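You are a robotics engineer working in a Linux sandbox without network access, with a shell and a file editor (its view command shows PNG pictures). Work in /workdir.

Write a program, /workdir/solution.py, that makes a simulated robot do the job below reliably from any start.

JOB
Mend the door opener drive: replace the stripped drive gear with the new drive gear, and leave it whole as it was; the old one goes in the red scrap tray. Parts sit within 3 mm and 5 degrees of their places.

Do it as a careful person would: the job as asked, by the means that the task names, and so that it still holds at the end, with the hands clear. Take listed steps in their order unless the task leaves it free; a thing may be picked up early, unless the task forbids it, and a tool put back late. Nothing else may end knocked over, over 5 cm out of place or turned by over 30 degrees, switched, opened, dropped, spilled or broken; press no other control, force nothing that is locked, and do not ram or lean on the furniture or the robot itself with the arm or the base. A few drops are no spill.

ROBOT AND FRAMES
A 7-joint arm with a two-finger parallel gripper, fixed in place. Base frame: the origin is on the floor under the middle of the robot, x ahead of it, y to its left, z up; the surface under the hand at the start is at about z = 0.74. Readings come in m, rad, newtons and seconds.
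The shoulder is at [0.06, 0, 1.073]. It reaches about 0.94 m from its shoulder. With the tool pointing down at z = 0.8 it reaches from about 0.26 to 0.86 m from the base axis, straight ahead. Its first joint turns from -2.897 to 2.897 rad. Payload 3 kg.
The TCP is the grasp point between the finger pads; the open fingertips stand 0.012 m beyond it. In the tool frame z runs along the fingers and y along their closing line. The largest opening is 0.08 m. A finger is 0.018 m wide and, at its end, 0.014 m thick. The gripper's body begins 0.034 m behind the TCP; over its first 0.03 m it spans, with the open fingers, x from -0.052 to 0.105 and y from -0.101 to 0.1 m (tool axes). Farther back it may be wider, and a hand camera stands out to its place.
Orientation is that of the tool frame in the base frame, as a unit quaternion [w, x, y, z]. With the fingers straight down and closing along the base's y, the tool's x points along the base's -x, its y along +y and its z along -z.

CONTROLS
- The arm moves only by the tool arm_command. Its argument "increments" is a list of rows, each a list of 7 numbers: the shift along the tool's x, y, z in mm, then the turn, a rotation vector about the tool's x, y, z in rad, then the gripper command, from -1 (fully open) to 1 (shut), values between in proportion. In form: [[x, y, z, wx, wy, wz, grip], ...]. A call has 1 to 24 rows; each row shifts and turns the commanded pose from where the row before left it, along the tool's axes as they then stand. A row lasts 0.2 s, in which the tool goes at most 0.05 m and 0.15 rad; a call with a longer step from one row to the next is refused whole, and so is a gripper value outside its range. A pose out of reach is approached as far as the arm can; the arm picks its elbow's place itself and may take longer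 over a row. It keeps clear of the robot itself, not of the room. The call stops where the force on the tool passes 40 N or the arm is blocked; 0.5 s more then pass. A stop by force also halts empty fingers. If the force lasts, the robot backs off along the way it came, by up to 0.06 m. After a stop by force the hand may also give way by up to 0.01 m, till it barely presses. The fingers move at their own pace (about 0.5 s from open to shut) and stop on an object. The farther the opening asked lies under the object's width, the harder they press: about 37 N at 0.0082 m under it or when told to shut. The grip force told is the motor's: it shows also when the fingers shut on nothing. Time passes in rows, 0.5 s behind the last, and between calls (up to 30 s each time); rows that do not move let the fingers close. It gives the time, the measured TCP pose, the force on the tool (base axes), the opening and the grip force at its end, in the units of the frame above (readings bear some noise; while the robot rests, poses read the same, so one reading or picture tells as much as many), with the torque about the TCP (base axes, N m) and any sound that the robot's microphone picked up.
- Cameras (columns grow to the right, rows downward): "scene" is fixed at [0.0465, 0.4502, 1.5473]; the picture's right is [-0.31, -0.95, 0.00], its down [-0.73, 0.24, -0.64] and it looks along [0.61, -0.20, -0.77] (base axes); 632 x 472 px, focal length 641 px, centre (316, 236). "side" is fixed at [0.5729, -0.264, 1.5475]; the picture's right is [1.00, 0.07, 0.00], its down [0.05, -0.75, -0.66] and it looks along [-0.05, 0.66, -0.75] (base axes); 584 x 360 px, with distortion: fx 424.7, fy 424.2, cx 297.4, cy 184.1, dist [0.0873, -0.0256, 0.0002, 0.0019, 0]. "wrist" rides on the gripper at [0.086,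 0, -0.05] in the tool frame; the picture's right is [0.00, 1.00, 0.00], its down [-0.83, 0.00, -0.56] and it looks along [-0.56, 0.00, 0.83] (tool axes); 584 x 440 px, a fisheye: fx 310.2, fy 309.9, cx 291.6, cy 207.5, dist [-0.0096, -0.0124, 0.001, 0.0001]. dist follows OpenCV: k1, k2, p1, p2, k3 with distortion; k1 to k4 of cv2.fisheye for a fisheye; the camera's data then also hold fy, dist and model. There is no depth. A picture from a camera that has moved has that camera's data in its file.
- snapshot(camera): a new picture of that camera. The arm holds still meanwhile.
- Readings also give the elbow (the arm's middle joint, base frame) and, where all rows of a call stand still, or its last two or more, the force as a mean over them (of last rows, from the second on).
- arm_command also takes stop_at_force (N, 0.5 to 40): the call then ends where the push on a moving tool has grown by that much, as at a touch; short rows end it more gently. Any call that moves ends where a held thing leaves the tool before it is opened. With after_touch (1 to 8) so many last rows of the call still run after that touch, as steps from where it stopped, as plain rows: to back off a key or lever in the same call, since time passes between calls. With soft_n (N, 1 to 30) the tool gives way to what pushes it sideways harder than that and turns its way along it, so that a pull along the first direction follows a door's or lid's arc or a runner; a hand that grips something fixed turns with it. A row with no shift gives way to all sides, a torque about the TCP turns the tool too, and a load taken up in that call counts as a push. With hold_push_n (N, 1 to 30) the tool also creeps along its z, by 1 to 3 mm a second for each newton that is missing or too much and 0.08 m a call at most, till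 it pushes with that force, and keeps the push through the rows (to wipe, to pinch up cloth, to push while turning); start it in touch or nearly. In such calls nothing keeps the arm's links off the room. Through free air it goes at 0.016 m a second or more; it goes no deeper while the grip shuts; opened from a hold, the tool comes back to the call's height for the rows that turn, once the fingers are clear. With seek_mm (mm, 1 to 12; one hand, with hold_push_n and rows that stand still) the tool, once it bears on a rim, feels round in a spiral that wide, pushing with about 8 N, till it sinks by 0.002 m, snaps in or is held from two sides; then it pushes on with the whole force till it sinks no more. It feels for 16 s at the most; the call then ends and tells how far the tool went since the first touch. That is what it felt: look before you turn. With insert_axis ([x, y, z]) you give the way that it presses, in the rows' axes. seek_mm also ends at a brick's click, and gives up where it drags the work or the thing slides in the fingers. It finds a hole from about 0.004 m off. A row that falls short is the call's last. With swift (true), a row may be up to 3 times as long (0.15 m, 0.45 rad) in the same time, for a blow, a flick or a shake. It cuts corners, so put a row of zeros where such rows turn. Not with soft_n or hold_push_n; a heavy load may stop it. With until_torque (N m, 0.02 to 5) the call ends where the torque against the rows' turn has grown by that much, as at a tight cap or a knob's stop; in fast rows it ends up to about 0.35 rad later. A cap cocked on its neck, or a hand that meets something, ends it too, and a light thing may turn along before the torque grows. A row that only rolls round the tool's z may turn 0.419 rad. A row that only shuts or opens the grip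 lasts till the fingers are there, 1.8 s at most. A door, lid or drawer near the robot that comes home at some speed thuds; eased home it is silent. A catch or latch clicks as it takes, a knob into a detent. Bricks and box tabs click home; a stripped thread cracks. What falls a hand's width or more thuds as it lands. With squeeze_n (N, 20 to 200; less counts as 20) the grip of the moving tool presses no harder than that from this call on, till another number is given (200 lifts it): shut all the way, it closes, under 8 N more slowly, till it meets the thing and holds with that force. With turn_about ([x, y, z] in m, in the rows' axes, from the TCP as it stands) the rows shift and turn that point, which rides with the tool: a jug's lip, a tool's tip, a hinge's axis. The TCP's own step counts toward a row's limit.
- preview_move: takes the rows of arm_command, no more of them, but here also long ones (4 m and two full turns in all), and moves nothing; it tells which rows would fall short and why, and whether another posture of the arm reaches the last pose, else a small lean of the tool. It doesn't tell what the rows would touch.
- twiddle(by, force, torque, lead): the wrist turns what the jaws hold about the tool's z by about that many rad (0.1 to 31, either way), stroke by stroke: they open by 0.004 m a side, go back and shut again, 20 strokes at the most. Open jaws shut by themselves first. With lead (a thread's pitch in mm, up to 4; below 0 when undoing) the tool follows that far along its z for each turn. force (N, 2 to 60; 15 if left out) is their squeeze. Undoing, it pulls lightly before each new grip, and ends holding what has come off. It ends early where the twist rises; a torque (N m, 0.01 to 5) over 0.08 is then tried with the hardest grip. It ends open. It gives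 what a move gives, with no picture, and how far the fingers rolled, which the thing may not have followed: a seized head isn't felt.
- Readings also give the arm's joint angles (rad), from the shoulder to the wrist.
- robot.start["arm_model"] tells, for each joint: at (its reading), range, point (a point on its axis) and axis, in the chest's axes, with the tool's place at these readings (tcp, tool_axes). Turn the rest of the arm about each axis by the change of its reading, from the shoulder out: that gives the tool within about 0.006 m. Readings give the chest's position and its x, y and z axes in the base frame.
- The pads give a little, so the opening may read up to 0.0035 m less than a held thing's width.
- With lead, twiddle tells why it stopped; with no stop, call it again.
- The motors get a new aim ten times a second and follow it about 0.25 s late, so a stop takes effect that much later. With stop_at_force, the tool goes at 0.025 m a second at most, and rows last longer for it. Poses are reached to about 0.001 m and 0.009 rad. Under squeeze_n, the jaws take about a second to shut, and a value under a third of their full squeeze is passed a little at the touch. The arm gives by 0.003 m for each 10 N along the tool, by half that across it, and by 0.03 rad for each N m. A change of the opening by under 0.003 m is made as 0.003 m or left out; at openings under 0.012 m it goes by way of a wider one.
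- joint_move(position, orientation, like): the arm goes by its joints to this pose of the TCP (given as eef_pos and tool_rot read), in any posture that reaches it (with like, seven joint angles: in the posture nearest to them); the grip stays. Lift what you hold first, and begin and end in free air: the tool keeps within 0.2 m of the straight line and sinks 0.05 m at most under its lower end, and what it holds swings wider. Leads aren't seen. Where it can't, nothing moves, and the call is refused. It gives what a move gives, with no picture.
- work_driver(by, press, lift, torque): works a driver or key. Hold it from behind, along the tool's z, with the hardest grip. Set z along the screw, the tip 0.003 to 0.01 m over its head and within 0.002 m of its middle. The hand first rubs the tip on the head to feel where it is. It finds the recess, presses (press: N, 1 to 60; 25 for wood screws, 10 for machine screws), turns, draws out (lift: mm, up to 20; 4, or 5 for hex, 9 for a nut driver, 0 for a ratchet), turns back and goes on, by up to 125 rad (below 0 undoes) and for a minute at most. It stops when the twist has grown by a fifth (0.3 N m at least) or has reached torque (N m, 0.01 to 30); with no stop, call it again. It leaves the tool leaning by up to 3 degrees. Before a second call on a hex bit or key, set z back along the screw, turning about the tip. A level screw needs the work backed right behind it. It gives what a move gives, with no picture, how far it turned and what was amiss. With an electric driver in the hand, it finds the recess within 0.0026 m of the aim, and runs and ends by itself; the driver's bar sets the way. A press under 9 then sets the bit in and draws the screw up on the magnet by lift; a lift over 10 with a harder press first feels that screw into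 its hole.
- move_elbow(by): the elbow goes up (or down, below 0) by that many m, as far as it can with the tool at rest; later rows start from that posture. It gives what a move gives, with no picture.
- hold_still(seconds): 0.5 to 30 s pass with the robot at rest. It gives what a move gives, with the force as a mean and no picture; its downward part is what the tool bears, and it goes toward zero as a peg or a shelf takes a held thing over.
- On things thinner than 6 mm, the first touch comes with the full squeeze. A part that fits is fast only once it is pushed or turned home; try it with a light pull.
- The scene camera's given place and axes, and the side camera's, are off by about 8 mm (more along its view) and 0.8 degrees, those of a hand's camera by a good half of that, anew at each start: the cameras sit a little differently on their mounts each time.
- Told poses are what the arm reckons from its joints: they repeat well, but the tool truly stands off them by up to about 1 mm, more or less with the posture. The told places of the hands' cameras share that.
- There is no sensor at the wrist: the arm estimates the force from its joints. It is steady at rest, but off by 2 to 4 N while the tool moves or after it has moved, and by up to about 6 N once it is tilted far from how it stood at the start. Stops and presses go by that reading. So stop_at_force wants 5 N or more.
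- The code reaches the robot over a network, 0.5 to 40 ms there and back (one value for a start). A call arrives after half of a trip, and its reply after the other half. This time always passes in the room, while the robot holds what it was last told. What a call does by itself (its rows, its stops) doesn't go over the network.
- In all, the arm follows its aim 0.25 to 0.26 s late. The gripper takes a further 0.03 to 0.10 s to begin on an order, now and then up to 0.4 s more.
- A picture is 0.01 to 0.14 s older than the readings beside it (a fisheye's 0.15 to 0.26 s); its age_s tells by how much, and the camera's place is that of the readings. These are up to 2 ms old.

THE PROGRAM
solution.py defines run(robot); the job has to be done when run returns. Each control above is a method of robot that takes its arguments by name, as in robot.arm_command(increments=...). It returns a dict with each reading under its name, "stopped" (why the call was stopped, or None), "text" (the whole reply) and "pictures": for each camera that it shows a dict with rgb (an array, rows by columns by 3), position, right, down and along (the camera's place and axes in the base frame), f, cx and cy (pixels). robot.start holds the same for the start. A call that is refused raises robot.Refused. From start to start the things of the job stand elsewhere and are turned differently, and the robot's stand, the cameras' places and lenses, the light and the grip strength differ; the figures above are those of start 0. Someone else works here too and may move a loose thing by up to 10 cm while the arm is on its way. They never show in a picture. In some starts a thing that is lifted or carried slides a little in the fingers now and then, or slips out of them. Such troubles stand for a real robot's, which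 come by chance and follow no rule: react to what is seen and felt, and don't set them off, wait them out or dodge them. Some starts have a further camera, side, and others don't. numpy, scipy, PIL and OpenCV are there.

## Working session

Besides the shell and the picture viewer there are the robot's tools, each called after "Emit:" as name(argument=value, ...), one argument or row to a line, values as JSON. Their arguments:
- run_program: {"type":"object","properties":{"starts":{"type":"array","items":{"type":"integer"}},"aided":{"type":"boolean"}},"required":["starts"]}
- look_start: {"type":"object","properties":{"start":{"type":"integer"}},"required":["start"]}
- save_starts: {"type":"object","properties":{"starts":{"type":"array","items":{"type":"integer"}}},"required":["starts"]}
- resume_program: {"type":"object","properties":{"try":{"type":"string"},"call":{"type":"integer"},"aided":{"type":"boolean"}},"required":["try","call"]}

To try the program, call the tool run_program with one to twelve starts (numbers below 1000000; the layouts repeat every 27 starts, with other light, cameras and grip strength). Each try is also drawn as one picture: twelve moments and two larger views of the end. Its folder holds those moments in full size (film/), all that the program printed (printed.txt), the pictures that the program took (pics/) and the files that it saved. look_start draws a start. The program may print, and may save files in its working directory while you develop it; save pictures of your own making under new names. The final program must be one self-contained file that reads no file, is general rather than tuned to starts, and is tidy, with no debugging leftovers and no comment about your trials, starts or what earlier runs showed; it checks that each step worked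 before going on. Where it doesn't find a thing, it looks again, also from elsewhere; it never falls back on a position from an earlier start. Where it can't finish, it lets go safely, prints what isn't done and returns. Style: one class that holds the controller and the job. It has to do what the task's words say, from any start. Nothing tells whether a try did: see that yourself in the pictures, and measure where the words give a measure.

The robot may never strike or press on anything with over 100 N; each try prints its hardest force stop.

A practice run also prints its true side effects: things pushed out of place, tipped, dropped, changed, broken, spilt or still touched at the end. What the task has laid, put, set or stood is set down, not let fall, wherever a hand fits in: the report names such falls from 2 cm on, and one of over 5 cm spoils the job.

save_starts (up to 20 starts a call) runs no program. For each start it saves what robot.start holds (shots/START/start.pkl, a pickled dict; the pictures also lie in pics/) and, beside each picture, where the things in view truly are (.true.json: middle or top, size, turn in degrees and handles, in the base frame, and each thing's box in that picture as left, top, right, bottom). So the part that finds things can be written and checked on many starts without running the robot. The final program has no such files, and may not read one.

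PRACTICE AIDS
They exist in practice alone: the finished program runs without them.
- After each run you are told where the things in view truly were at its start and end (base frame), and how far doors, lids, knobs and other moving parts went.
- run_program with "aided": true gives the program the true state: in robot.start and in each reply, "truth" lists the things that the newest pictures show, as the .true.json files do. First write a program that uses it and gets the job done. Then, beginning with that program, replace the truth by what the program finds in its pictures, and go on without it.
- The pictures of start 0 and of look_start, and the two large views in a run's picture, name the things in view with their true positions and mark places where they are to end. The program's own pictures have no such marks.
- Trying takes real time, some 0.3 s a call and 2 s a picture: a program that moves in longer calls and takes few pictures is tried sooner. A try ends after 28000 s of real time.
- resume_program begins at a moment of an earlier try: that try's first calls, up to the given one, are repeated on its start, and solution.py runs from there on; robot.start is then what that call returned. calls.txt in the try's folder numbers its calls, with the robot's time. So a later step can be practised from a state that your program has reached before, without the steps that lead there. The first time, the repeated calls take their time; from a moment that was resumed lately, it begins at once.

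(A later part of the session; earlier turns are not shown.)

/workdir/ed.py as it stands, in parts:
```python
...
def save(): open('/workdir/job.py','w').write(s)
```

```bash
cd /workdir && sed -n 990,1313p solution.py
```

```text
        """Pulls the held part straight up and off the shaft."""
        part, (point, yaw, tilt) = self.held.part, self.pose
        clear = point + UP * (SHAFT_TOP + 0.018 - self.held_foot()[2])
        part.mounted = False
        if not self.follow(self.between(self.pose, (point + UP * 0.02, yaw, tilt), 0.002)
                           + self.between((point + UP * 0.02, yaw, tilt), (clear, yaw, tilt), 0.005)):
            self.let_go(2 * part.hub + 0.012)
            raise RuntimeError(f'the {part.name} sticks on the shaft')

    def held_foot(self):
        return self.tcp + self.tool @ self.held.foot

    def let_go(self, gap):
        """Opens the fingers and lifts the hand clear."""
        self.held = None
        self.set_jaws(gap)
        near_shaft = apart(self.tcp, self.shaft) < 0.03
        self.nudge(UP * (max(0.912 - self.tcp[2], 0.02) if near_shaft else HOVER), stride=0.01)

    def check_hold(self, view):
        """Measures how far the held part has slid down in the fingers, and allows for it."""
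        held = self.held
        guess = Record(foot=self.held_foot() - UP * 0.006, axes=self.tool @ held.axes, support=0)
        place = fit([view], held.part, guess, [UP * 0.009], 0.0005)
        slide = self.held_foot()[2] - place.foot[2]
        if place.score > 0.15 and slide > 0.002:
            held.foot = held.foot - slide * self.tool[2]
        return place.score > 0.15 and slide < 0.008

    def release_pose(self, spot, support, yaw, tilt):
        """The pose at which the held part has its middle over a spot, and it or the hand touches the support."""
        held, tool = self.held, attitude(yaw, tilt)
        middle = tool @ (held.foot + held.axes[:, 2] * held.part.height / 2)
        return (spot - middle) * FLAT + UP * (support - (self.bulk() @ tool[2]).min()), yaw, tilt

    def free_spots(self, part, near):
        """Places on the open table, well within its edges and the arm's reach and off other things, the best first."""
        free = self.free & (self.relief(part) < TABLE + 0.001)
        space, inland = depth_in(free), np.minimum(depth_in(self.table), REACH - apart(self.grid, self.shoulder))
        cost = apart(self.grid, near) + apart(self.grid, self.shaft) + 3 * np.maximum(0.2 - inland, 0)
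        cost += 4 * np.maximum(part.radius + 0.06 - space, 0)
        chosen = (slice(None, None, 8),) * 2
        usable = ((space > part.radius + 0.025) & (inland > 0.07) & (self.layout[..., 0] < 0))[chosen]
        return self.grid[chosen][usable][np.argsort(cost[chosen][usable])]

    def put_down(self, stances):
        """Stands the held part on a free spot. stances(spot) gives (yaw, tilt) pairs at which the hand has to fit
        there: the first to let go, the others to take the part again."""
        part, reliefs = self.held.part, self.reliefs()
        points = hand_points(self.release_gap)
        for spot in self.free_spots(part, self.tcp):
            first, *others = stances(spot)
            pose = self.release_pose(spot, TABLE, *first)
            poses = [pose] + [(spot + UP * (TABLE + part.grip + 0.004), *other) for other in others]
            if all(self.room(reliefs, points, each) > 0.01 and self.reaches(*each) for each in poses):
                self.carry((pose[0] + UP * 0.04, *pose[1:]))
                return self.set_down(pose, TABLE)
        raise RuntimeError(f'there is no room to put the {part.name} down')

    def set_down(self, pose, support):
        """Lowers the held part until it touches, lets go and looks how it stands. An early touch is an obstacle,
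        unless it came just as early at another spot: then the part hangs lower in the fingers than was thought."""
        part, (point, yaw, tilt) = self.held.part, pose
        self.move((point + UP * 0.018, yaw, tilt), stop_at_force=6)
        self.move((point - UP * 0.005, yaw, tilt), 0.002, stop_at_force=6)
        before, self.held.early = self.held.early, self.tcp[2] - point[2]
        if self.held.early > 0.016 and abs(self.held.early - before) > 0.004:
            self.free[apart(self.grid, point) < 0.04] = False
            self.nudge(UP * 0.02, stride=0.005)
            raise RuntimeError(f'something is in the way of the {part.name}')
        axes, upright = self.tool @ self.held.axes, self.held.upright
        spot = part.seen = self.held_foot() + axes[:, 2] * part.height / 2
        part.fell = False
        self.let_go(self.release_gap)
        if upright and lean_of(axes) < 15:
            part.place = resting(part, turned(bearing(axes[:, 0])), spot, support)
            self.confirm(part, self.look())
        elif not self.inspect(part, resting(part, axes, spot, support)):
            raise RuntimeError(f'the {part.name} did not stay where it was put')

    def park(self, yaw=None):
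        """Puts the held part on the table as it is."""
        stance = (self.pose[1] if yaw is None else yaw, self.pose[2])
        self.put_down(lambda spot: [stance] if yaw is not None else [(self.azimuth(spot) + 95, stance[1])])

    def stand_up(self, part):
        """Turns a fallen part towards upright by as much as the hand can lean between taking it and letting go."""
        axis = part.place.axes[:, 2]

        def swing(yaw, tilt):
            lean = np.degrees(np.arctan2(axis @ heading(yaw), axis[2]))
            leans = (180, -180) if abs(lean) > 160 else (lean,)
            left, goal = min((abs(each + goal - tilt), goal) for each in leans
                             for goal in [np.clip(tilt - each, min(TILTS), max(TILTS))])
            return (left, goal) if left < 35 or abs(goal - tilt) >= 60 else (abs(lean), tilt)

        yaw, tilt = self.pick_up(part, lambda yaw, tilt: swing(yaw, tilt)[0] / 15 + abs(tilt) / 200)
        tilts = swing(yaw, tilt)[1], min(TILTS), max(TILTS)
        self.put_down(lambda spot: [(self.azimuth(spot) + 95, each) for each in tilts])

    # ------------------------------------------------------------------------------------------ steps of the job

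    def take_off(self, part):
        yaw, tilt = self.shaft_grip(part)
        self.approach(part, yaw, tilt, 2 * part.hub + (0.01 if tilt else 0.018))
        self.grasp(part, yaw, tilt)

    def remove(self, part):
        """One move towards having a part off the shaft, after those above it; True once it is."""
        if not part.mounted:
            return True
        topmost = next(other for other in self.parts if other.mounted)
        yaw, tilt = self.shaft_grip(topmost)
        self.take_off(topmost)
        self.park(None if tilt else yaw)
        return False

    def set_aside(self, part):
        """One move towards having a part stand on the table; True once it does."""
        if part.mounted:
            self.remove(part)
        elif lean_of(part.place.axes) > 1:
            self.stand_up(part)
        elif part.place.support > TABLE + 0.001:
            self.restage(part)
        else:
            return True
        return False

    def restage(self, part):
        """Moves an upright part to where the hand can take it as it has to hold it on the shaft."""
        shaft_yaw, shaft_tilt = self.shaft_grip(part)
        if part is not self.new:
            yaw, tilt = self.pick_up(part, lambda yaw, tilt: abs(tilt) / 20 + abs(wrap(yaw - shaft_yaw)) / 200)
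            return self.put_down(lambda spot: [(yaw, tilt), (shaft_yaw, shaft_tilt)])

        def release_yaw(yaw, spot):
            return yaw + self.azimuth(spot) + 105 - self.keyed_yaw()

        def awkwardness(yaw, tilt):
            off = wrap(yaw + 105 - self.keyed_yaw(), -150)
            usual = (45, 110) if tilt == 0 else (90, 40)
            return abs(tilt) / 40 + (abs(off - usual[0]) / usual[1]) ** 4

        yaw, tilt = self.pick_up(part, awkwardness)
        if awkwardness(yaw, tilt) > 3:
            return self.park()
        self.put_down(lambda spot: [(release_yaw(yaw, spot), tilt), (self.azimuth(spot) + 105, shaft_tilt)])

    def keyed_yaw(self):
        """The yaw at which to take the new gear so that its keyway will meet the key."""
        return self.keyway - KEY_YAW + GEAR_YAW

    def scrap(self, part):
        """One move towards having a part lie in the scrap tray; True once it does."""
        if part.mounted:
            self.take_off(part)
        else:
            self.find_tray()
            offset = (middle_of(part, part.place) - self.tray.middle) @ self.tray.axes[:, :2]
            if np.all(abs(offset) < TRAY_HALF - 0.025) and not part.fell:
                return True
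            self.pick_up(part, lambda yaw, tilt: abs(tilt) / 20)
        by = [self.shaft + self.drive @ [x, -0.108, TABLE] for x in (0.04, 0.21)
              if (self.tcp - self.shaft) @ self.drive[:, 0] < x - 0.02]
        for _ in range(4):
            pose = self.tray_pose()
            self.travel((pose[0] + UP * 0.06, *pose[1:]), by)
            seen, by = tray_in(self.look(), self.grid[::2, ::2] + UP * TRAY_RIM), ()
            if seen.score > 0.1 and apart(seen.middle, self.tray.middle) < 0.016:
                self.set_down(pose, TRAY_FLOOR)
                return False
            self.find_tray()
        raise RuntimeError('the scrap tray does not stay in its place')

    def check_scrap(self, part):
        """Looks once more whether a part lies in the scrap tray, and takes it back there if not."""
        self.confirm(part, self.glance(part))
        return self.scrap(part)

    def tray_pose(self):
        """The pose at which to let go over the tray: one with room for the hand and little turning."""
        reliefs, points = self.reliefs(), hand_points(self.release_gap)
        _, yaw, tilt = self.pose
        yaw, ranked = self.unwound(self.tcp, yaw), []
        for option in self.azimuth(self.tray.middle) + np.arange(-140, 200, 10):
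            for lean in (tilt, tilt * 0.7, tilt * 0.4):
                pose = self.release_pose(self.tray.middle, TRAY_FLOOR, option, lean)
                room = self.room(reliefs, points, pose)
                if room:
                    ranked.append((0.02 / room + abs(option - yaw) / 300 + abs(lean - tilt) / 6, pose))
        return self.in_reach(ranked, 'the hand does not fit over the scrap tray')

    def seated(self, part):
        """Whether a part is down on its seat: the new gear on its key, and the cap snapped in."""
        return (part.mounted and part.place.foot[2] < part.seat + 0.0035 and (part is not self.cap or self.snapped)
                and (part is not self.new or abs(wrap(self.keyway - KEY_YAW - self.drive_yaw)) < 3.5))

    def mount(self, part):
        """One move towards having a part on its seat, after those that belong under it; True once it is."""
        if self.seated(part):
            return True
        missing = next(other for other in self.stack if not self.seated(other))
        if self.set_aside(part) and self.set_aside(missing):
            self.put_on(missing)
        return False

    def put_on(self, part):
        """Takes a standing part onto the shaft, or first to where the hand can take it in the way that this needs."""
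        shaft_yaw, tilt = self.shaft_grip(part)
        if part is self.new:
            view = self.glance(part)
            self.confirm(part, view)
            self.keyway = keyway_yaw(view, part)
            options = [(0, self.keyed_yaw(), tilt)]
        else:
            options = [(abs(off) / 60, shaft_yaw + off, tilt) for off in range(-165, 181, 15)]
        grip = self.choose_grip(part, options)
        if not grip:
            return self.restage(part)
        self.approach(part, *grip)
        yaw = self.keyed_yaw() if part is self.new else grip[0]
        if abs(wrap(yaw - grip[0])) > 6:
            raise RuntimeError('the keyway is not where it seemed to be')
        self.grasp(part, yaw, tilt)
        self.insert(shaft_yaw, tilt)

    def over_shaft(self, height, yaw, tilt):
        """The pose at which the held part is in line with the shaft, with its foot at this height."""
        return self.grip_lines[self.held.part.seat] + UP * height - attitude(yaw, tilt) @ self.held.foot, yaw, tilt

    def insert(self, yaw, tilt):
        """Slides the held part down the shaft onto its seat, lets go and looks whether it is there."""
        part = self.held.part
        self.carry(self.over_shaft(SHAFT_TOP + 0.02, yaw, tilt))
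        if not self.check_hold(self.look()):
            raise RuntimeError(f'the {part.name} has shifted in the fingers')
        self.move(self.over_shaft(SHAFT_TOP + 0.004, yaw, tilt), 0.005, stop_at_force=7)
        self.settle(self.over_shaft(SHAFT_TOP + 0.004, yaw, tilt))
        for twist in (0, 0, 0, 3, -6, 9, -12, 6):
            height = self.held_foot()[2]
            if height < part.seat + 0.003:
                break
            if twist and height > SHAFT_TOP - 0.003:
                self.follow([self.pose] * 3, hold_push_n=8, seek_mm=4, insert_axis=(-self.tool[2]).tolist())
            elif twist and part is self.new:
                self.nudge(UP * 0.001, twist)
            self.nudge(UP * (part.seat - 0.004 - self.held_foot()[2]), stride=0.003, stop_at_force=7)
        if self.held_foot()[2] > part.seat + 0.008:
            self.held.upright = False
            self.draw_off()
            raise RuntimeError(f'the {part.name} does not go down the shaft')
        if part is self.cap:
            self.press_home()
        felt, part.seen = self.held_foot()[2], self.shaft
        self.let_go(2 * part.hub + 0.012)
        if self.on_shaft(part) and 0 < part.place.foot[2] - felt < 0.006:
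            part.place.foot[2] = felt

    def press_home(self):
        """Presses the cap down until it snaps in; if that is not heard, a light pull tells whether it holds."""
        self.snapped = False
        for _ in range(12):
            self.nudge(self.force * FLAT * 0.0002 - UP * 0.0025)
            if self.snapped or self.force[2] > 33:
                break
        height = self.tcp[2]
        self.nudge(UP * (max(self.force[2], 0) / 2200 + (0 if self.snapped else 0.003)))
        self.snapped |= self.tcp[2] < height + 0.001 and self.force[2] < -3

    def prepare(self):
        """Surveys the work, a second time if the first does not work out."""
        try:
            self.survey()
        except (RuntimeError, self.robot.Refused) as trouble:
            print(f'Looking again: {trouble}.')
            self.fix = np.zeros(6)
            self.survey()

    def persist(self, step, part):
        """Repeats the moves of a step until it is done. After any trouble it first learns anew where the parts are."""
        troubled, lost = False, None
        for _ in range(ATTEMPTS):
            try:
                if self.held:
                    self.park()
                troubled, lost = False, self.take_stock(troubled)
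                if lost:
                    break
                if step(part):
                    return
            except (RuntimeError, self.robot.Refused) as trouble:
                troubled = True
                print(f'Trying again: {trouble}.')
        raise RuntimeError(f'the {lost.name} is lost' if lost else f'the {part.name} cannot be brought to its place')

    def withdraw(self):
        """Puts down what the hand still holds and lifts it clear."""
        try:
            if self.held:
                self.park()
            self.nudge(UP * max(0.98 - self.tcp[2], 0), stride=0.02)
        except (RuntimeError, self.robot.Refused) as trouble:
            print(f'The hand could not be withdrawn: {trouble}.')

    def run(self):
        upper = self.cap, self.limit, self.collar
        steps = [(self.remove, part, 'take off') for part in upper] + [(self.scrap, self.old, 'scrap')]
        steps += [(self.set_aside, part, 'lay out') for part in upper]
        steps += [(self.mount, part, 'fit') for part in self.stack]
        steps += [(self.check_scrap, self.old, 'check on')]
        try:
            self.prepare()
            while steps:
                self.persist(*steps[0][:2])
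                steps.pop(0)
            print('The drive is mended and the stripped gear is in the scrap tray.')
        except (RuntimeError, self.robot.Refused) as trouble:
            print(f'Stopped: {trouble}. Not done: ' + ', '.join(f'{verb} the {part.name}' for _, part, verb in steps))
        self.withdraw()


def run(robot):
    GearSwap(robot).run()
```

```bash
cd /workdir && wc -l runs/049_start2002/calls.txt && awk '{print substr($0,1,200)}' runs/049_start2002/calls.txt | sed -n 95,175p; ls runs/049_start2002/pics | wc -l; ls runs/049_start2002/film
```

```text
204 runs/049_start2002/calls.txt
95 207.7 s arm_command
96 209.2 s arm_command
97 213.7 s arm_command
98 215.3 s arm_command
99 216.5 s arm_command
100 218.2 s arm_command
101 222.0 s arm_command
102 223.5 s arm_command
103 226.6 s arm_command
104 227.3 s arm_command
105 229.2 s arm_command
106 229.2 s snapshot
107 234.3 s arm_command
108 234.3 s snapshot
109 235.1 s arm_command
110 238.1 s arm_command
111 238.1 s snapshot
112 241.7 s arm_command
113 241.7 s snapshot
114 246.8 s arm_command
115 246.8 s snapshot
116 255.2 s arm_command
117 255.2 s snapshot
118 257.9 s arm_command
119 257.9 s snapshot
120 260.7 s arm_command
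121 260.7 s snapshot
122 262.8 s arm_command
123 262.8 s snapshot
124 268.5 s arm_command
125 269.8 s arm_command
126 269.8 s snapshot
127 271.8 s arm_command
128 273.7 s arm_command
129 274.9 s arm_command
130 276.4 s arm_command
131 281.8 s arm_command
132 284.9 s arm_command
133 284.9 s snapshot
134 286.5 s arm_command
135 287.4 s arm_command
136 288.3 s arm_command
137 289.2 s arm_command
138 294.5 s arm_command
139 296.4 s arm_command
140 297.1 s arm_command
141 299.8 s arm_command
142 304.4 s arm_command
143 304.4 s snapshot
144 309.1 s arm_command
145 309.1 s snapshot
146 310.9 s arm_command
147 311.8 s arm_command
148 313.7 s arm_command
149 314.9 s arm_command
150 316.4 s arm_command
151 321.9 s arm_command
152 323.6 s arm_command
153 323.6 s snapshot
154 325.2 s arm_command
155 329.7 s arm_command
156 330.6 s arm_command
157 332.9 s arm_command
158 334.8 s arm_command
159 334.8 s snapshot
160 338.4 s arm_command
161 338.4 s snapshot
162 340.3 s arm_command
163 341.2 s arm_command
164 342.1 s arm_command
165 343.0 s arm_command
166 344.9 s arm_command
167 345.6 s arm_command
168 347.1 s arm_command
169 352.6 s arm_command
170 353.2 s arm_command
171 353.3 s snapshot
172 354.8 s arm_command
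173 358.5 s arm_command
174 359.2 s arm_command
175 361.1 s arm_command
104
00_0s.png
01_23s.png
02_48s.png
03_77s.png
04_96s.png
05_124s.png
06_152s.png
07_197s.png
08_234s.png
09_275s.png
10_347s.png
11_404s.png
```

Emit:
run_program(
  starts=[2012,2013,2014,2015,2016,2017,2018,2019,2020,2021,2022,2023],
)

```text
start 2012: the program ran to its end; ended at 336 s after 164 calls; force stops 0; side effects: none; picture: runs/050_start2012/film.png
truly, at the start (base frame, m): new drive gear middle [0.424, 0.465, 0.756], turned -154.0 degrees; shaft collar middle [0.566, 0.396, 0.831], turned -45.0 degrees; limit gear middle [0.566, 0.396, 0.849], turned -45.0 degrees; retainer cap middle [0.566, 0.396, 0.869], turned -45.0 degrees; stripped drive gear middle [0.566, 0.396, 0.806], turned -135.0 degrees; red scrap tray top [0.801, 0.242, 0.744], turned -42.0 degrees
truly, at the end (base frame, m): new drive gear middle [0.566, 0.396, 0.806], turned -134.0 degrees; shaft collar middle [0.566, 0.396, 0.831], turned -45.0 degrees; limit gear middle [0.566, 0.396, 0.849], turned -45.0 degrees; retainer cap middle [0.566, 0.396, 0.869], turned -45.0 degrees; stripped drive gear middle [0.793, 0.246, 0.76], turned 19.0 degrees; red scrap tray top [0.801, 0.242, 0.744], turned -42.0 degrees; scrap tray middle [0.801, 0.242, 0.754], turned -42.0 degrees; leaflet middle [0.765, 0.608, 0.873], turned -31.0 degrees
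The drive is mended and the stripped gear is in the scrap tray.

start 2013: the program ran to its end; ended at 369 s after 180 calls; force stops 0; side effects: none; picture: runs/050_start2013/film.png
truly, at the start (base frame, m): new drive gear middle [0.34, 0.609, 0.756], turned -29.0 degrees; shaft collar middle [0.53, 0.502, 0.831], turned -45.0 degrees; limit gear middle [0.53, 0.502, 0.849], turned -45.0 degrees; retainer cap middle [0.53, 0.502, 0.869], turned -45.0 degrees; stripped drive gear middle [0.53, 0.502, 0.806], turned -135.0 degrees; red scrap tray top [0.764, 0.3, 0.744], turned -52.0 degrees
truly, at the end (base frame, m): new drive gear middle [0.53, 0.502, 0.806], turned -136.0 degrees; shaft collar middle [0.53, 0.502, 0.831], turned -45.0 degrees; limit gear middle [0.53, 0.503, 0.849], turned -45.0 degrees; retainer cap middle [0.53, 0.502, 0.869], turned -45.0 degrees; stripped drive gear middle [0.763, 0.3, 0.76], turned -137.0 degrees; red scrap tray top [0.764, 0.3, 0.744], turned -52.0 degrees; scrap tray middle [0.764, 0.3, 0.754], turned -52.0 degrees; leaflet middle [0.791, 0.619, 0.873], turned -30.0 degrees
The drive is mended and the stripped gear is in the scrap tray.

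start 2014: the program ran to its end; ended at 395 s after 198 calls; force stops 0; side effects: none; picture: runs/050_start2014/film.png
truly, at the start (base frame, m): new drive gear middle [0.442, 0.615, 0.756], turned -156.0 degrees; shaft collar middle [0.566, 0.467, 0.831], turned -45.0 degrees; limit gear middle [0.566, 0.467, 0.849], turned -45.0 degrees; retainer cap middle [0.566, 0.467, 0.869], turned -45.0 degrees; stripped drive gear middle [0.566, 0.467, 0.806], turned -135.0 degrees; red scrap tray top [0.754, 0.205, 0.744], turned -45.0 degrees
truly, at the end (base frame, m): new drive gear middle [0.566, 0.467, 0.806], turned -137.0 degrees; shaft collar middle [0.566, 0.467, 0.831], turned -45.0 degrees; limit gear middle [0.566, 0.467, 0.849], turned -46.0 degrees; retainer cap middle [0.566, 0.467, 0.869], turned -45.0 degrees; stripped drive gear middle [0.757, 0.205, 0.76], turned -133.0 degrees; red scrap tray top [0.754, 0.205, 0.744], turned -45.0 degrees; scrap tray middle [0.754, 0.205, 0.754], turned -45.0 degrees
Trying again: the fingers did not close on the limit gear.
Trying again: the new drive gear is not where it was.
The drive is mended and the stripped gear is in the scrap tray.

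start 2015: the program ran to its end; ended at 340 s after 174 calls; force stops 0; side effects: none; picture: runs/050_start2015/film.png
truly, at the start (base frame, m): new drive gear middle [0.295, 0.553, 0.756], turned -148.0 degrees; shaft collar middle [0.46, 0.431, 0.831], turned -45.0 degrees; limit gear middle [0.46, 0.431, 0.849], turned -45.0 degrees; retainer cap middle [0.46, 0.431, 0.869], turned -45.0 degrees; stripped drive gear middle [0.46, 0.431, 0.806], turned -135.0 degrees; red scrap tray top [0.598, 0.199, 0.744], turned -68.0 degrees
truly, at the end (base frame, m): new drive gear middle [0.459, 0.431, 0.806], turned -136.0 degrees; shaft collar middle [0.46, 0.432, 0.831], turned -45.0 degrees; limit gear middle [0.46, 0.432, 0.849], turned -46.0 degrees; retainer cap middle [0.46, 0.431, 0.869], turned -45.0 degrees; stripped drive gear middle [0.595, 0.201, 0.76], turned 101.0 degrees; red scrap tray top [0.598, 0.199, 0.744], turned -68.0 degrees; scrap tray middle [0.598, 0.199, 0.754], turned -68.0 degrees; leaflet middle [0.742, 0.528, 0.873], turned -30.0 degrees
The drive is mended and the stripped gear is in the scrap tray.

start 2016: the program ran to its end; ended at 344 s after 172 calls; force stops 0; side effects: none; picture: runs/050_start2016/film.png
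truly, at the start (base frame, m): new drive gear middle [0.492, 0.18, 0.756], turned -177.0 degrees; shaft collar middle [0.58, -0.02, 0.831], turned -90.0 degrees; limit gear middle [0.58, -0.02, 0.849], turned -90.0 degrees; retainer cap middle [0.58, -0.02, 0.869], turned -90.0 degrees; stripped drive gear middle [0.58, -0.02, 0.806], turned -180.0 degrees; red scrap tray top [0.524, -0.347, 0.744], turned -120.0 degrees
truly, at the end (base frame, m): new drive gear middle [0.58, -0.02, 0.806], turned 179.0 degrees; shaft collar middle [0.58, -0.019, 0.831], turned -90.0 degrees; limit gear middle [0.58, -0.02, 0.849], turned -90.0 degrees; retainer cap middle [0.58, -0.02, 0.869], turned -90.0 degrees; stripped drive gear middle [0.524, -0.346, 0.76], turned -176.0 degrees; red scrap tray top [0.524, -0.347, 0.744], turned -120.0 degrees; scrap tray middle [0.524, -0.347, 0.754], turned -120.0 degrees
The drive is mended and the stripped gear is in the scrap tray.

start 2017: the program ran to its end; ended at 371 s after 184 calls; force stops 0; side effects: none; picture: runs/050_start2017/film.png
truly, at the start (base frame, m): new drive gear middle [0.324, 0.652, 0.756], turned -144.0 degrees; shaft collar middle [0.566, 0.467, 0.831], turned -45.0 degrees; limit gear middle [0.566, 0.467, 0.849], turned -45.0 degrees; retainer cap middle [0.566, 0.467, 0.869], turned -45.0 degrees; stripped drive gear middle [0.566, 0.467, 0.806], turned -135.0 degrees; red scrap tray top [0.725, 0.206, 0.744], turned -7.0 degrees
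truly, at the end (base frame, m): new drive gear middle [0.566, 0.467, 0.806], turned -135.0 degrees; shaft collar middle [0.566, 0.467, 0.831], turned -45.0 degrees; limit gear middle [0.566, 0.466, 0.849], turned -45.0 degrees; retainer cap middle [0.566, 0.467, 0.869], turned -45.0 degrees; stripped drive gear middle [0.723, 0.212, 0.76], turned -133.0 degrees; red scrap tray top [0.725, 0.206, 0.744], turned -7.0 degrees; scrap tray middle [0.725, 0.206, 0.754], turned -7.0 degrees
Trying again: the retainer cap is not where it was.
The drive is mended and the stripped gear is in the scrap tray.

start 2018: the program ran to its end; ended at 345 s after 171 calls; force stops 0; side effects: none; picture: runs/050_start2018/film.png
truly, at the start (base frame, m): new drive gear middle [0.488, 0.611, 0.756], turned -38.0 degrees; shaft collar middle [0.566, 0.396, 0.831], turned -45.0 degrees; limit gear middle [0.566, 0.396, 0.849], turned -45.0 degrees; retainer cap middle [0.566, 0.396, 0.869], turned -45.0 degrees; stripped drive gear middle [0.566, 0.396, 0.806], turned -135.0 degrees; red scrap tray top [0.745, 0.127, 0.744], turned -76.0 degrees; scrap tray middle [0.745, 0.127, 0.754], turned -76.0 degrees
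truly, at the end (base frame, m): new drive gear middle [0.566, 0.396, 0.806], turned -134.0 degrees; shaft collar middle [0.566, 0.396, 0.831], turned -45.0 degrees; limit gear middle [0.566, 0.396, 0.849], turned -45.0 degrees; retainer cap middle [0.566, 0.396, 0.869], turned -45.0 degrees; stripped drive gear middle [0.743, 0.126, 0.76], turned -140.0 degrees; red scrap tray top [0.745, 0.127, 0.744], turned -76.0 degrees; scrap tray middle [0.745, 0.127, 0.754], turned -76.0 degrees; leaflet middle [0.83, 0.512, 0.873], turned -35.0 degrees
The drive is mended and the stripped gear is in the scrap tray.

start 2019: the program ran to its end; ended at 440 s after 219 calls; force stops 0; side effects: none; picture: runs/050_start2019/film.png
truly, at the start (base frame, m): new drive gear middle [0.44, 0.736, 0.756], turned 87.0 degrees; limit gear middle [0.46, 0.431, 0.849], turned -45.0 degrees; retainer cap middle [0.46, 0.431, 0.869], turned -45.0 degrees; stripped drive gear middle [0.46, 0.431, 0.806], turned -135.0 degrees; red scrap tray top [0.68, 0.175, 0.744], turned -36.0 degrees
truly, at the end (base frame, m): new drive gear middle [0.46, 0.432, 0.806], turned -135.0 degrees; shaft collar middle [0.46, 0.431, 0.831], turned -45.0 degrees; limit gear middle [0.46, 0.431, 0.849], turned -44.0 degrees; retainer cap middle [0.46, 0.431, 0.869], turned -44.0 degrees; stripped drive gear middle [0.68, 0.174, 0.76], turned -134.0 degrees; red scrap tray top [0.68, 0.175, 0.744], turned -36.0 degrees; scrap tray middle [0.68, 0.175, 0.754], turned -36.0 degrees
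Trying again: the new drive gear slipped out of the fingers.
The drive is mended and the stripped gear is in the scrap tray.

start 2020: the program ran to its end; ended at 377 s after 191 calls; force stops 0; side effects: none; picture: runs/050_start2020/film.png
truly, at the start (base frame, m): new drive gear middle [0.321, 0.511, 0.756], turned -33.0 degrees; shaft collar middle [0.495, 0.467, 0.831], turned -45.0 degrees; limit gear middle [0.495, 0.467, 0.849], turned -45.0 degrees; retainer cap middle [0.495, 0.467, 0.869], turned -45.0 degrees; stripped drive gear middle [0.495, 0.467, 0.806], turned -135.0 degrees; red scrap tray top [0.705, 0.269, 0.744], turned -43.0 degrees
truly, at the end (base frame, m): new drive gear middle [0.494, 0.467, 0.806], turned -135.0 degrees; shaft collar middle [0.495, 0.467, 0.831], turned -45.0 degrees; limit gear middle [0.495, 0.467, 0.849], turned -45.0 degrees; retainer cap middle [0.495, 0.467, 0.869], turned -45.0 degrees; stripped drive gear middle [0.705, 0.266, 0.76], turned 52.0 degrees; red scrap tray top [0.705, 0.269, 0.744], turned -43.0 degrees; scrap tray middle [0.705, 0.269, 0.754], turned -43.0 degrees; leaflet middle [0.722, 0.665, 0.873], turned -25.0 degrees
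The drive is mended and the stripped gear is in the scrap tray.

start 2021: the program ran to its end; ended at 349 s after 174 calls; force stops 0; side effects: none; picture: runs/050_start2021/film.png
truly, at the start (base frame, m): new drive gear middle [0.529, 0.568, 0.756], turned -130.0 degrees; shaft collar middle [0.495, 0.396, 0.831], turned -45.0 degrees; limit gear middle [0.495, 0.396, 0.849], turned -45.0 degrees; retainer cap middle [0.495, 0.396, 0.869], turned -45.0 degrees; stripped drive gear middle [0.495, 0.396, 0.806], turned -135.0 degrees; red scrap tray top [0.733, 0.219, 0.744], turned -10.0 degrees; scrap tray middle [0.733, 0.219, 0.754], turned -10.0 degrees
truly, at the end (base frame, m): new drive gear middle [0.495, 0.396, 0.806], turned -136.0 degrees; shaft collar middle [0.496, 0.396, 0.831], turned -44.0 degrees; limit gear middle [0.495, 0.396, 0.849], turned -45.0 degrees; retainer cap middle [0.495, 0.396, 0.869], turned -45.0 degrees; stripped drive gear middle [0.733, 0.217, 0.76], turned 48.0 degrees; red scrap tray top [0.733, 0.219, 0.744], turned -10.0 degrees; scrap tray middle [0.733, 0.219, 0.754], turned -10.0 degrees; leaflet middle [0.808, 0.569, 0.873], turned -47.0 degrees
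The drive is mended and the stripped gear is in the scrap tray.

start 2022: the program ran to its end; ended at 369 s after 184 calls; force stops 0; side effects: none; picture: runs/050_start2022/film.png
truly, at the start (base frame, m): new drive gear middle [0.444, 0.459, 0.756], turned 105.0 degrees; shaft collar middle [0.566, 0.396, 0.831], turned -45.0 degrees; limit gear middle [0.566, 0.396, 0.849], turned -45.0 degrees; retainer cap middle [0.566, 0.396, 0.869], turned -45.0 degrees; stripped drive gear middle [0.566, 0.396, 0.806], turned -135.0 degrees; red scrap tray top [0.756, 0.187, 0.744], turned -64.0 degrees
truly, at the end (base frame, m): new drive gear middle [0.566, 0.396, 0.806], turned -135.0 degrees; shaft collar middle [0.566, 0.397, 0.831], turned -45.0 degrees; limit gear middle [0.566, 0.396, 0.849], turned -45.0 degrees; retainer cap middle [0.566, 0.396, 0.869], turned -45.0 degrees; stripped drive gear middle [0.755, 0.186, 0.76], turned 35.0 degrees; red scrap tray top [0.756, 0.187, 0.744], turned -64.0 degrees; scrap tray middle [0.756, 0.187, 0.754], turned -64.0 degrees; leaflet middle [0.722, 0.589, 0.873], turned -35.0 degrees
The drive is mended and the stripped gear is in the scrap tray.

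start 2023: the program ran to its end; ended at 377 s after 182 calls; force stops 0; side effects: none; picture: runs/050_start2023/film.png
truly, at the start (base frame, m): new drive gear middle [0.316, 0.571, 0.756], turned 12.0 degrees; limit gear middle [0.389, 0.431, 0.849], turned -45.0 degrees; retainer cap middle [0.389, 0.431, 0.869], turned -45.0 degrees; stripped drive gear middle [0.389, 0.431, 0.806], turned -135.0 degrees; red scrap tray top [0.661, 0.219, 0.744], turned -47.0 degrees
truly, at the end (base frame, m): new drive gear middle [0.389, 0.431, 0.806], turned -135.0 degrees; shaft collar middle [0.389, 0.432, 0.831], turned -45.0 degrees; limit gear middle [0.389, 0.432, 0.849], turned -45.0 degrees; retainer cap middle [0.389, 0.431, 0.869], turned -44.0 degrees; stripped drive gear middle [0.657, 0.221, 0.76], turned -140.0 degrees; red scrap tray top [0.661, 0.219, 0.744], turned -47.0 degrees; scrap tray middle [0.661, 0.219, 0.754], turned -47.0 degrees
The drive is mended and the stripped gear is in the scrap tray.
```

```bash
cd /workdir && sed -n 70,110p runs/049_start2002/calls.txt | tr '\n' ';'; echo; ls runs/049_start2002/pics | grep png | tr '\n' ' '
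```

```text
70 152.2 s snapshot;71 156.7 s arm_command;72 156.7 s snapshot;73 158.0 s arm_command;74 158.9 s arm_command;75 162.6 s arm_command;76 163.3 s arm_command;77 168.6 s arm_command;78 169.7 s arm_command;79 175.4 s arm_command;80 178.7 s arm_command;81 178.7 s snapshot;82 181.3 s arm_command;83 184.2 s arm_command;84 185.4 s arm_command;85 187.3 s arm_command;86 187.3 s snapshot;87 192.8 s arm_command;88 192.8 s snapshot;89 197.4 s arm_command;90 197.4 s snapshot;91 202.8 s arm_command;92 202.8 s snapshot;93 204.8 s arm_command;94 206.4 s arm_command;95 207.7 s arm_command;96 209.2 s arm_command;97 213.7 s arm_command;98 215.3 s arm_command;99 216.5 s arm_command;100 218.2 s arm_command;101 222.0 s arm_command;102 223.5 s arm_command;103 226.6 s arm_command;104 227.3 s arm_command;105 229.2 s arm_command;106 229.2 s snapshot;107 234.3 s arm_command;108 234.3 s snapshot;109 235.1 s arm_command;110 238.1 s arm_command;
000_scene.png 000_side.png 000_wrist.png 002_wrist.png 005_wrist.png 007_wrist.png 011_wrist.png 013_wrist.png 016_wrist.png 019_wrist.png 023_wrist.png 025_wrist.png 028_wrist.png 030_wrist.png 033_wrist.png 037_wrist.png 040_wrist.png 043_wrist.png 057_wrist.png 060_wrist.png 073_wrist.png 075_wrist.png 090_wrist.png 092_wrist.png 103_wrist.png 109_wrist.png 111_wrist.png 114_wrist.png 116_wrist.png 132_wrist.png 135_wrist.png 138_wrist.png 140_wrist.png 143_wrist.png 145_wrist.png 147_wrist.png 150_wrist.png 152_wrist.png 155_wrist.png 163_wrist.png 174_wrist.png 176_wrist.png 185_wrist.png 192_wrist.png 194_wrist.png 205_wrist.png 211_wrist.png 214_wrist.png 221_wrist.png 235_wrist.png 237_wrist.png 239_wrist.png 
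```

```bash
cd /workdir && cat > last_look.py <<'E'
import glob, os
from PIL import Image, ImageDraw
d='runs/049_start2002'
snaps=[l.split() for l in open(d+'/calls.txt') if 'snapshot' in l]
pics=[p for p in sorted(glob.glob(d+'/pics/*_wrist.png')) if not os.path.basename(p).startswith('000')]
print(len(snaps),len(pics))
m={int(s[0]):(p,s[1]) for s,p in zip(snaps,pics)}
sel=[k for k in m if 88<=k<=114][:6]
W,H=584,440
im=Image.new('RGB',(W*3,H*2))
for i,k in enumerate(sel):
    t=Image.open(m[k][0]).convert('RGB'); ImageDraw.Draw(t).text((250,5),f'call {k} {m[k][1]} s',fill='cyan')
    im.paste(t,(i%3*W,i//3*H))
im.save('m2002.png')
sel=[k for k in m if k<88]
im=Image.new('RGB',(300*6,260*4))
for i,k in enumerate(sel[:24]):
    t=Image.open(m[k][0]).convert('RGB').crop((192,120,392,293)).resize((300,260),Image.LANCZOS); ImageDraw.Draw(t).text((5,5),f'call {k}',fill='cyan')
    im.paste(t,(i%6*300,i//6*260))
im.save('m2002b.png')
E
python3 last_look.py
```

```text
49 49
```

View /workdir/m2002.png

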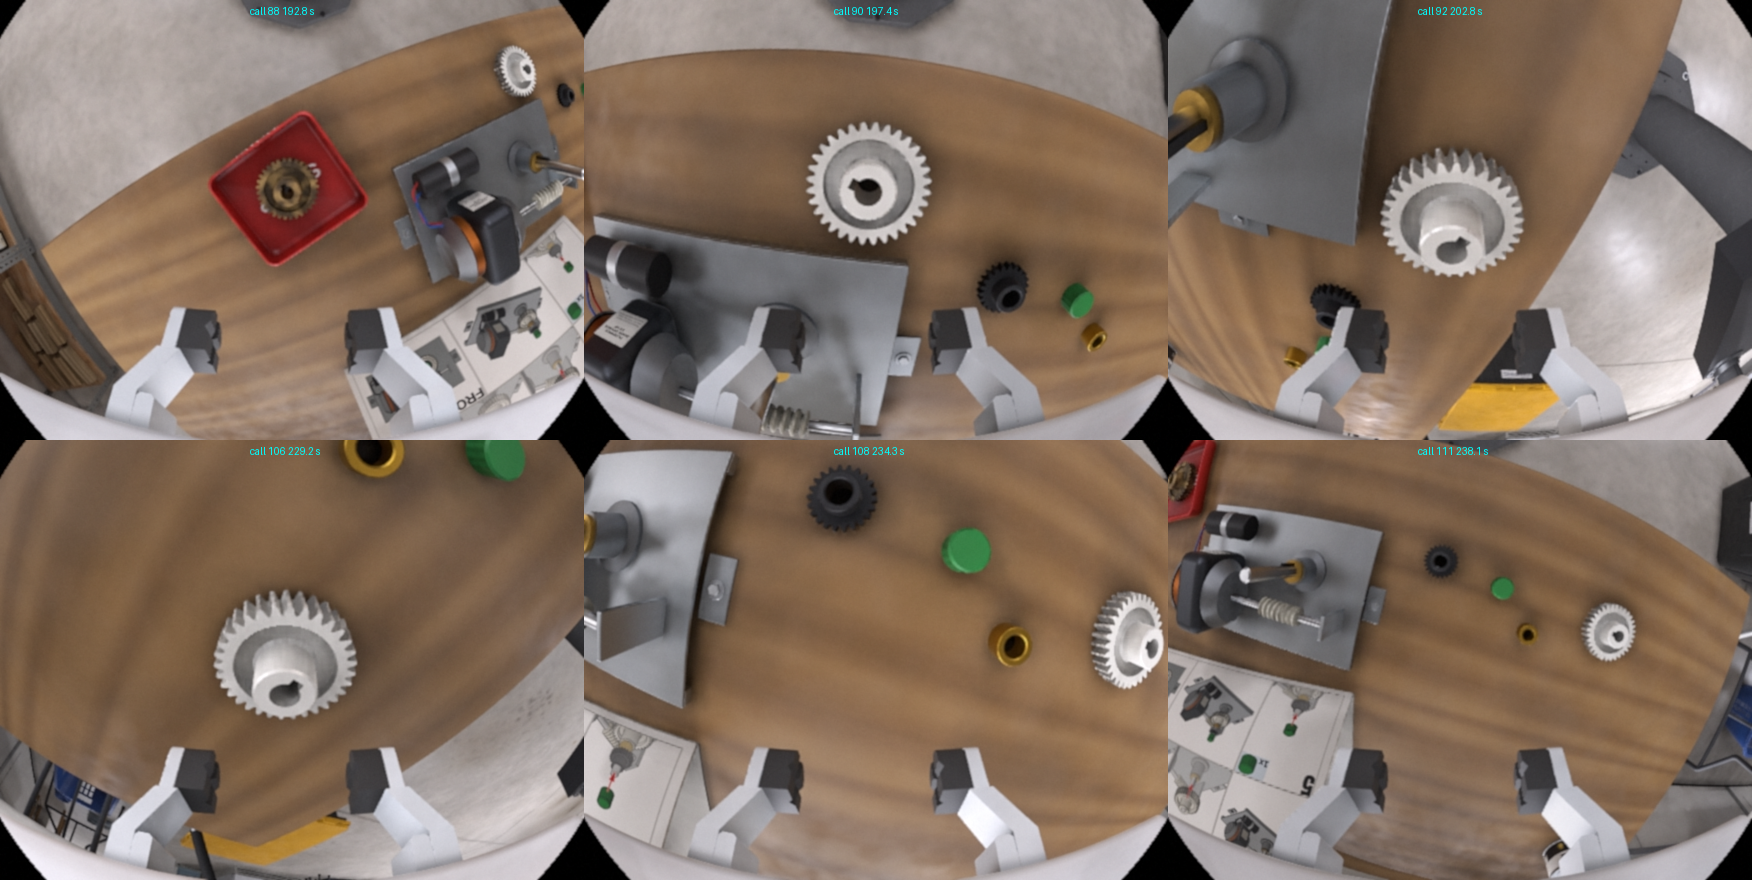

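View /workdir/m2002b.png

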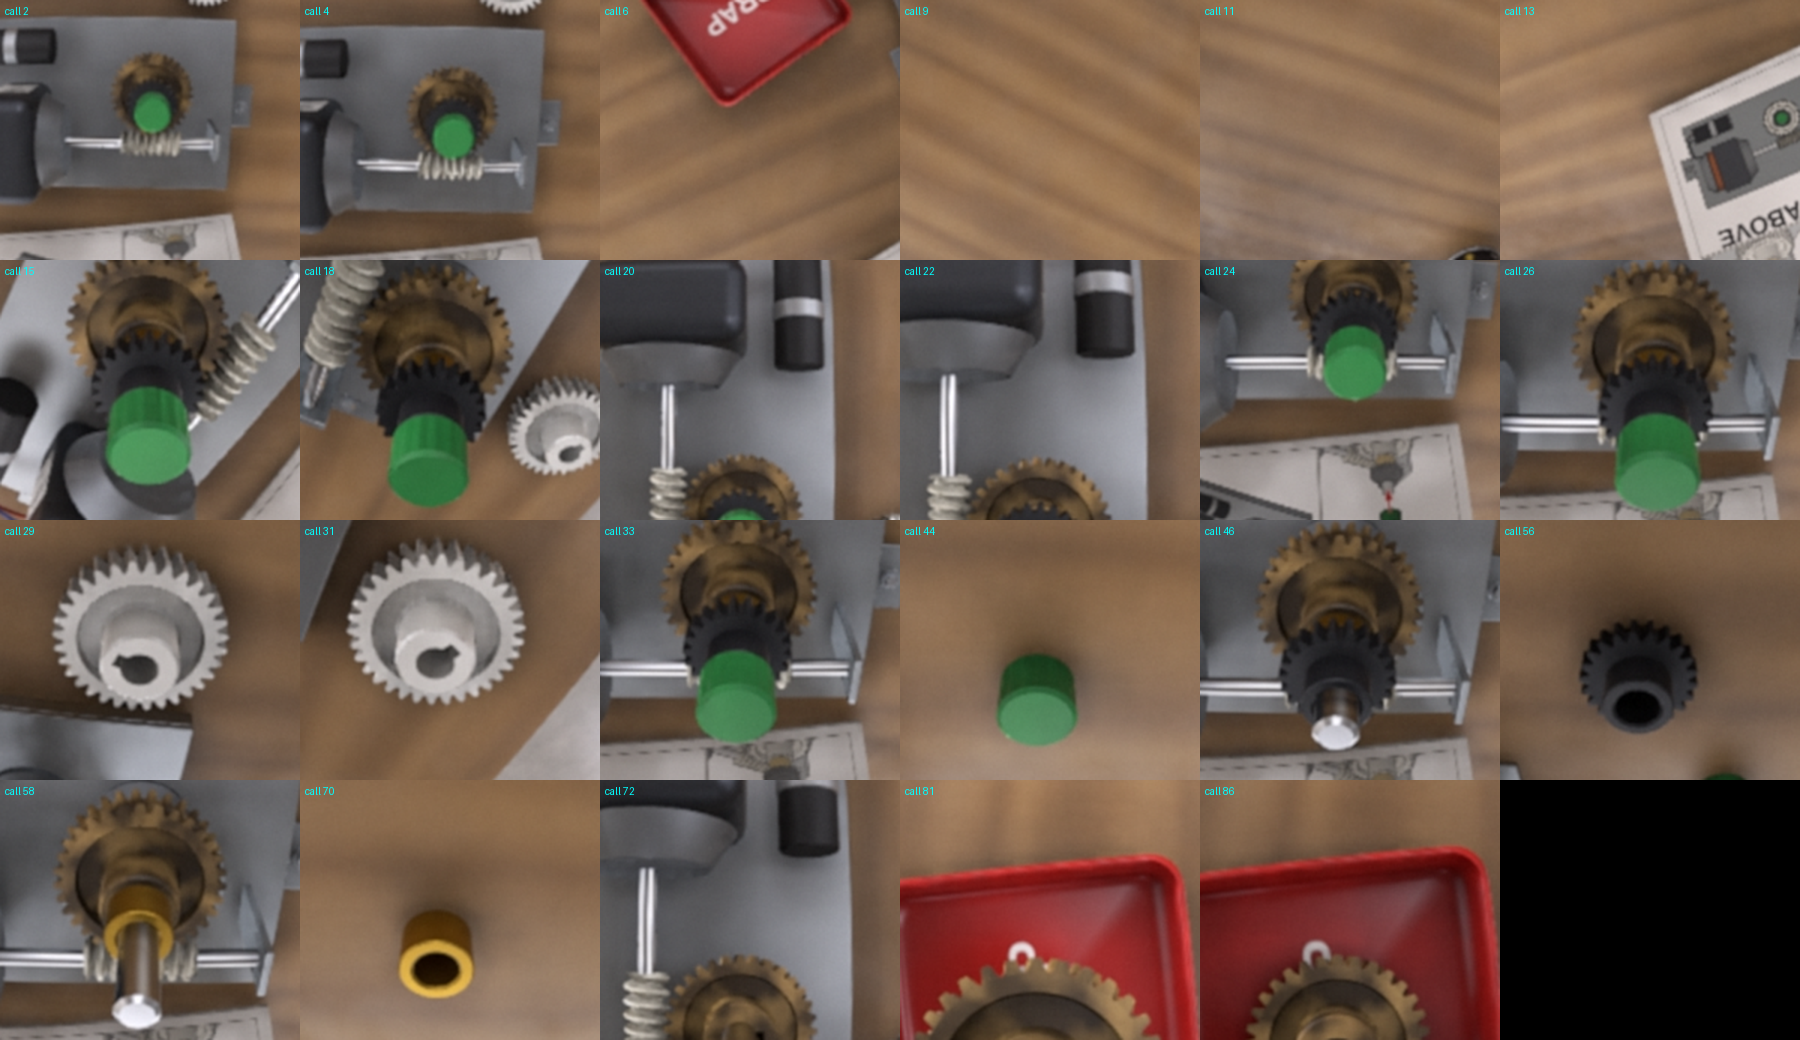

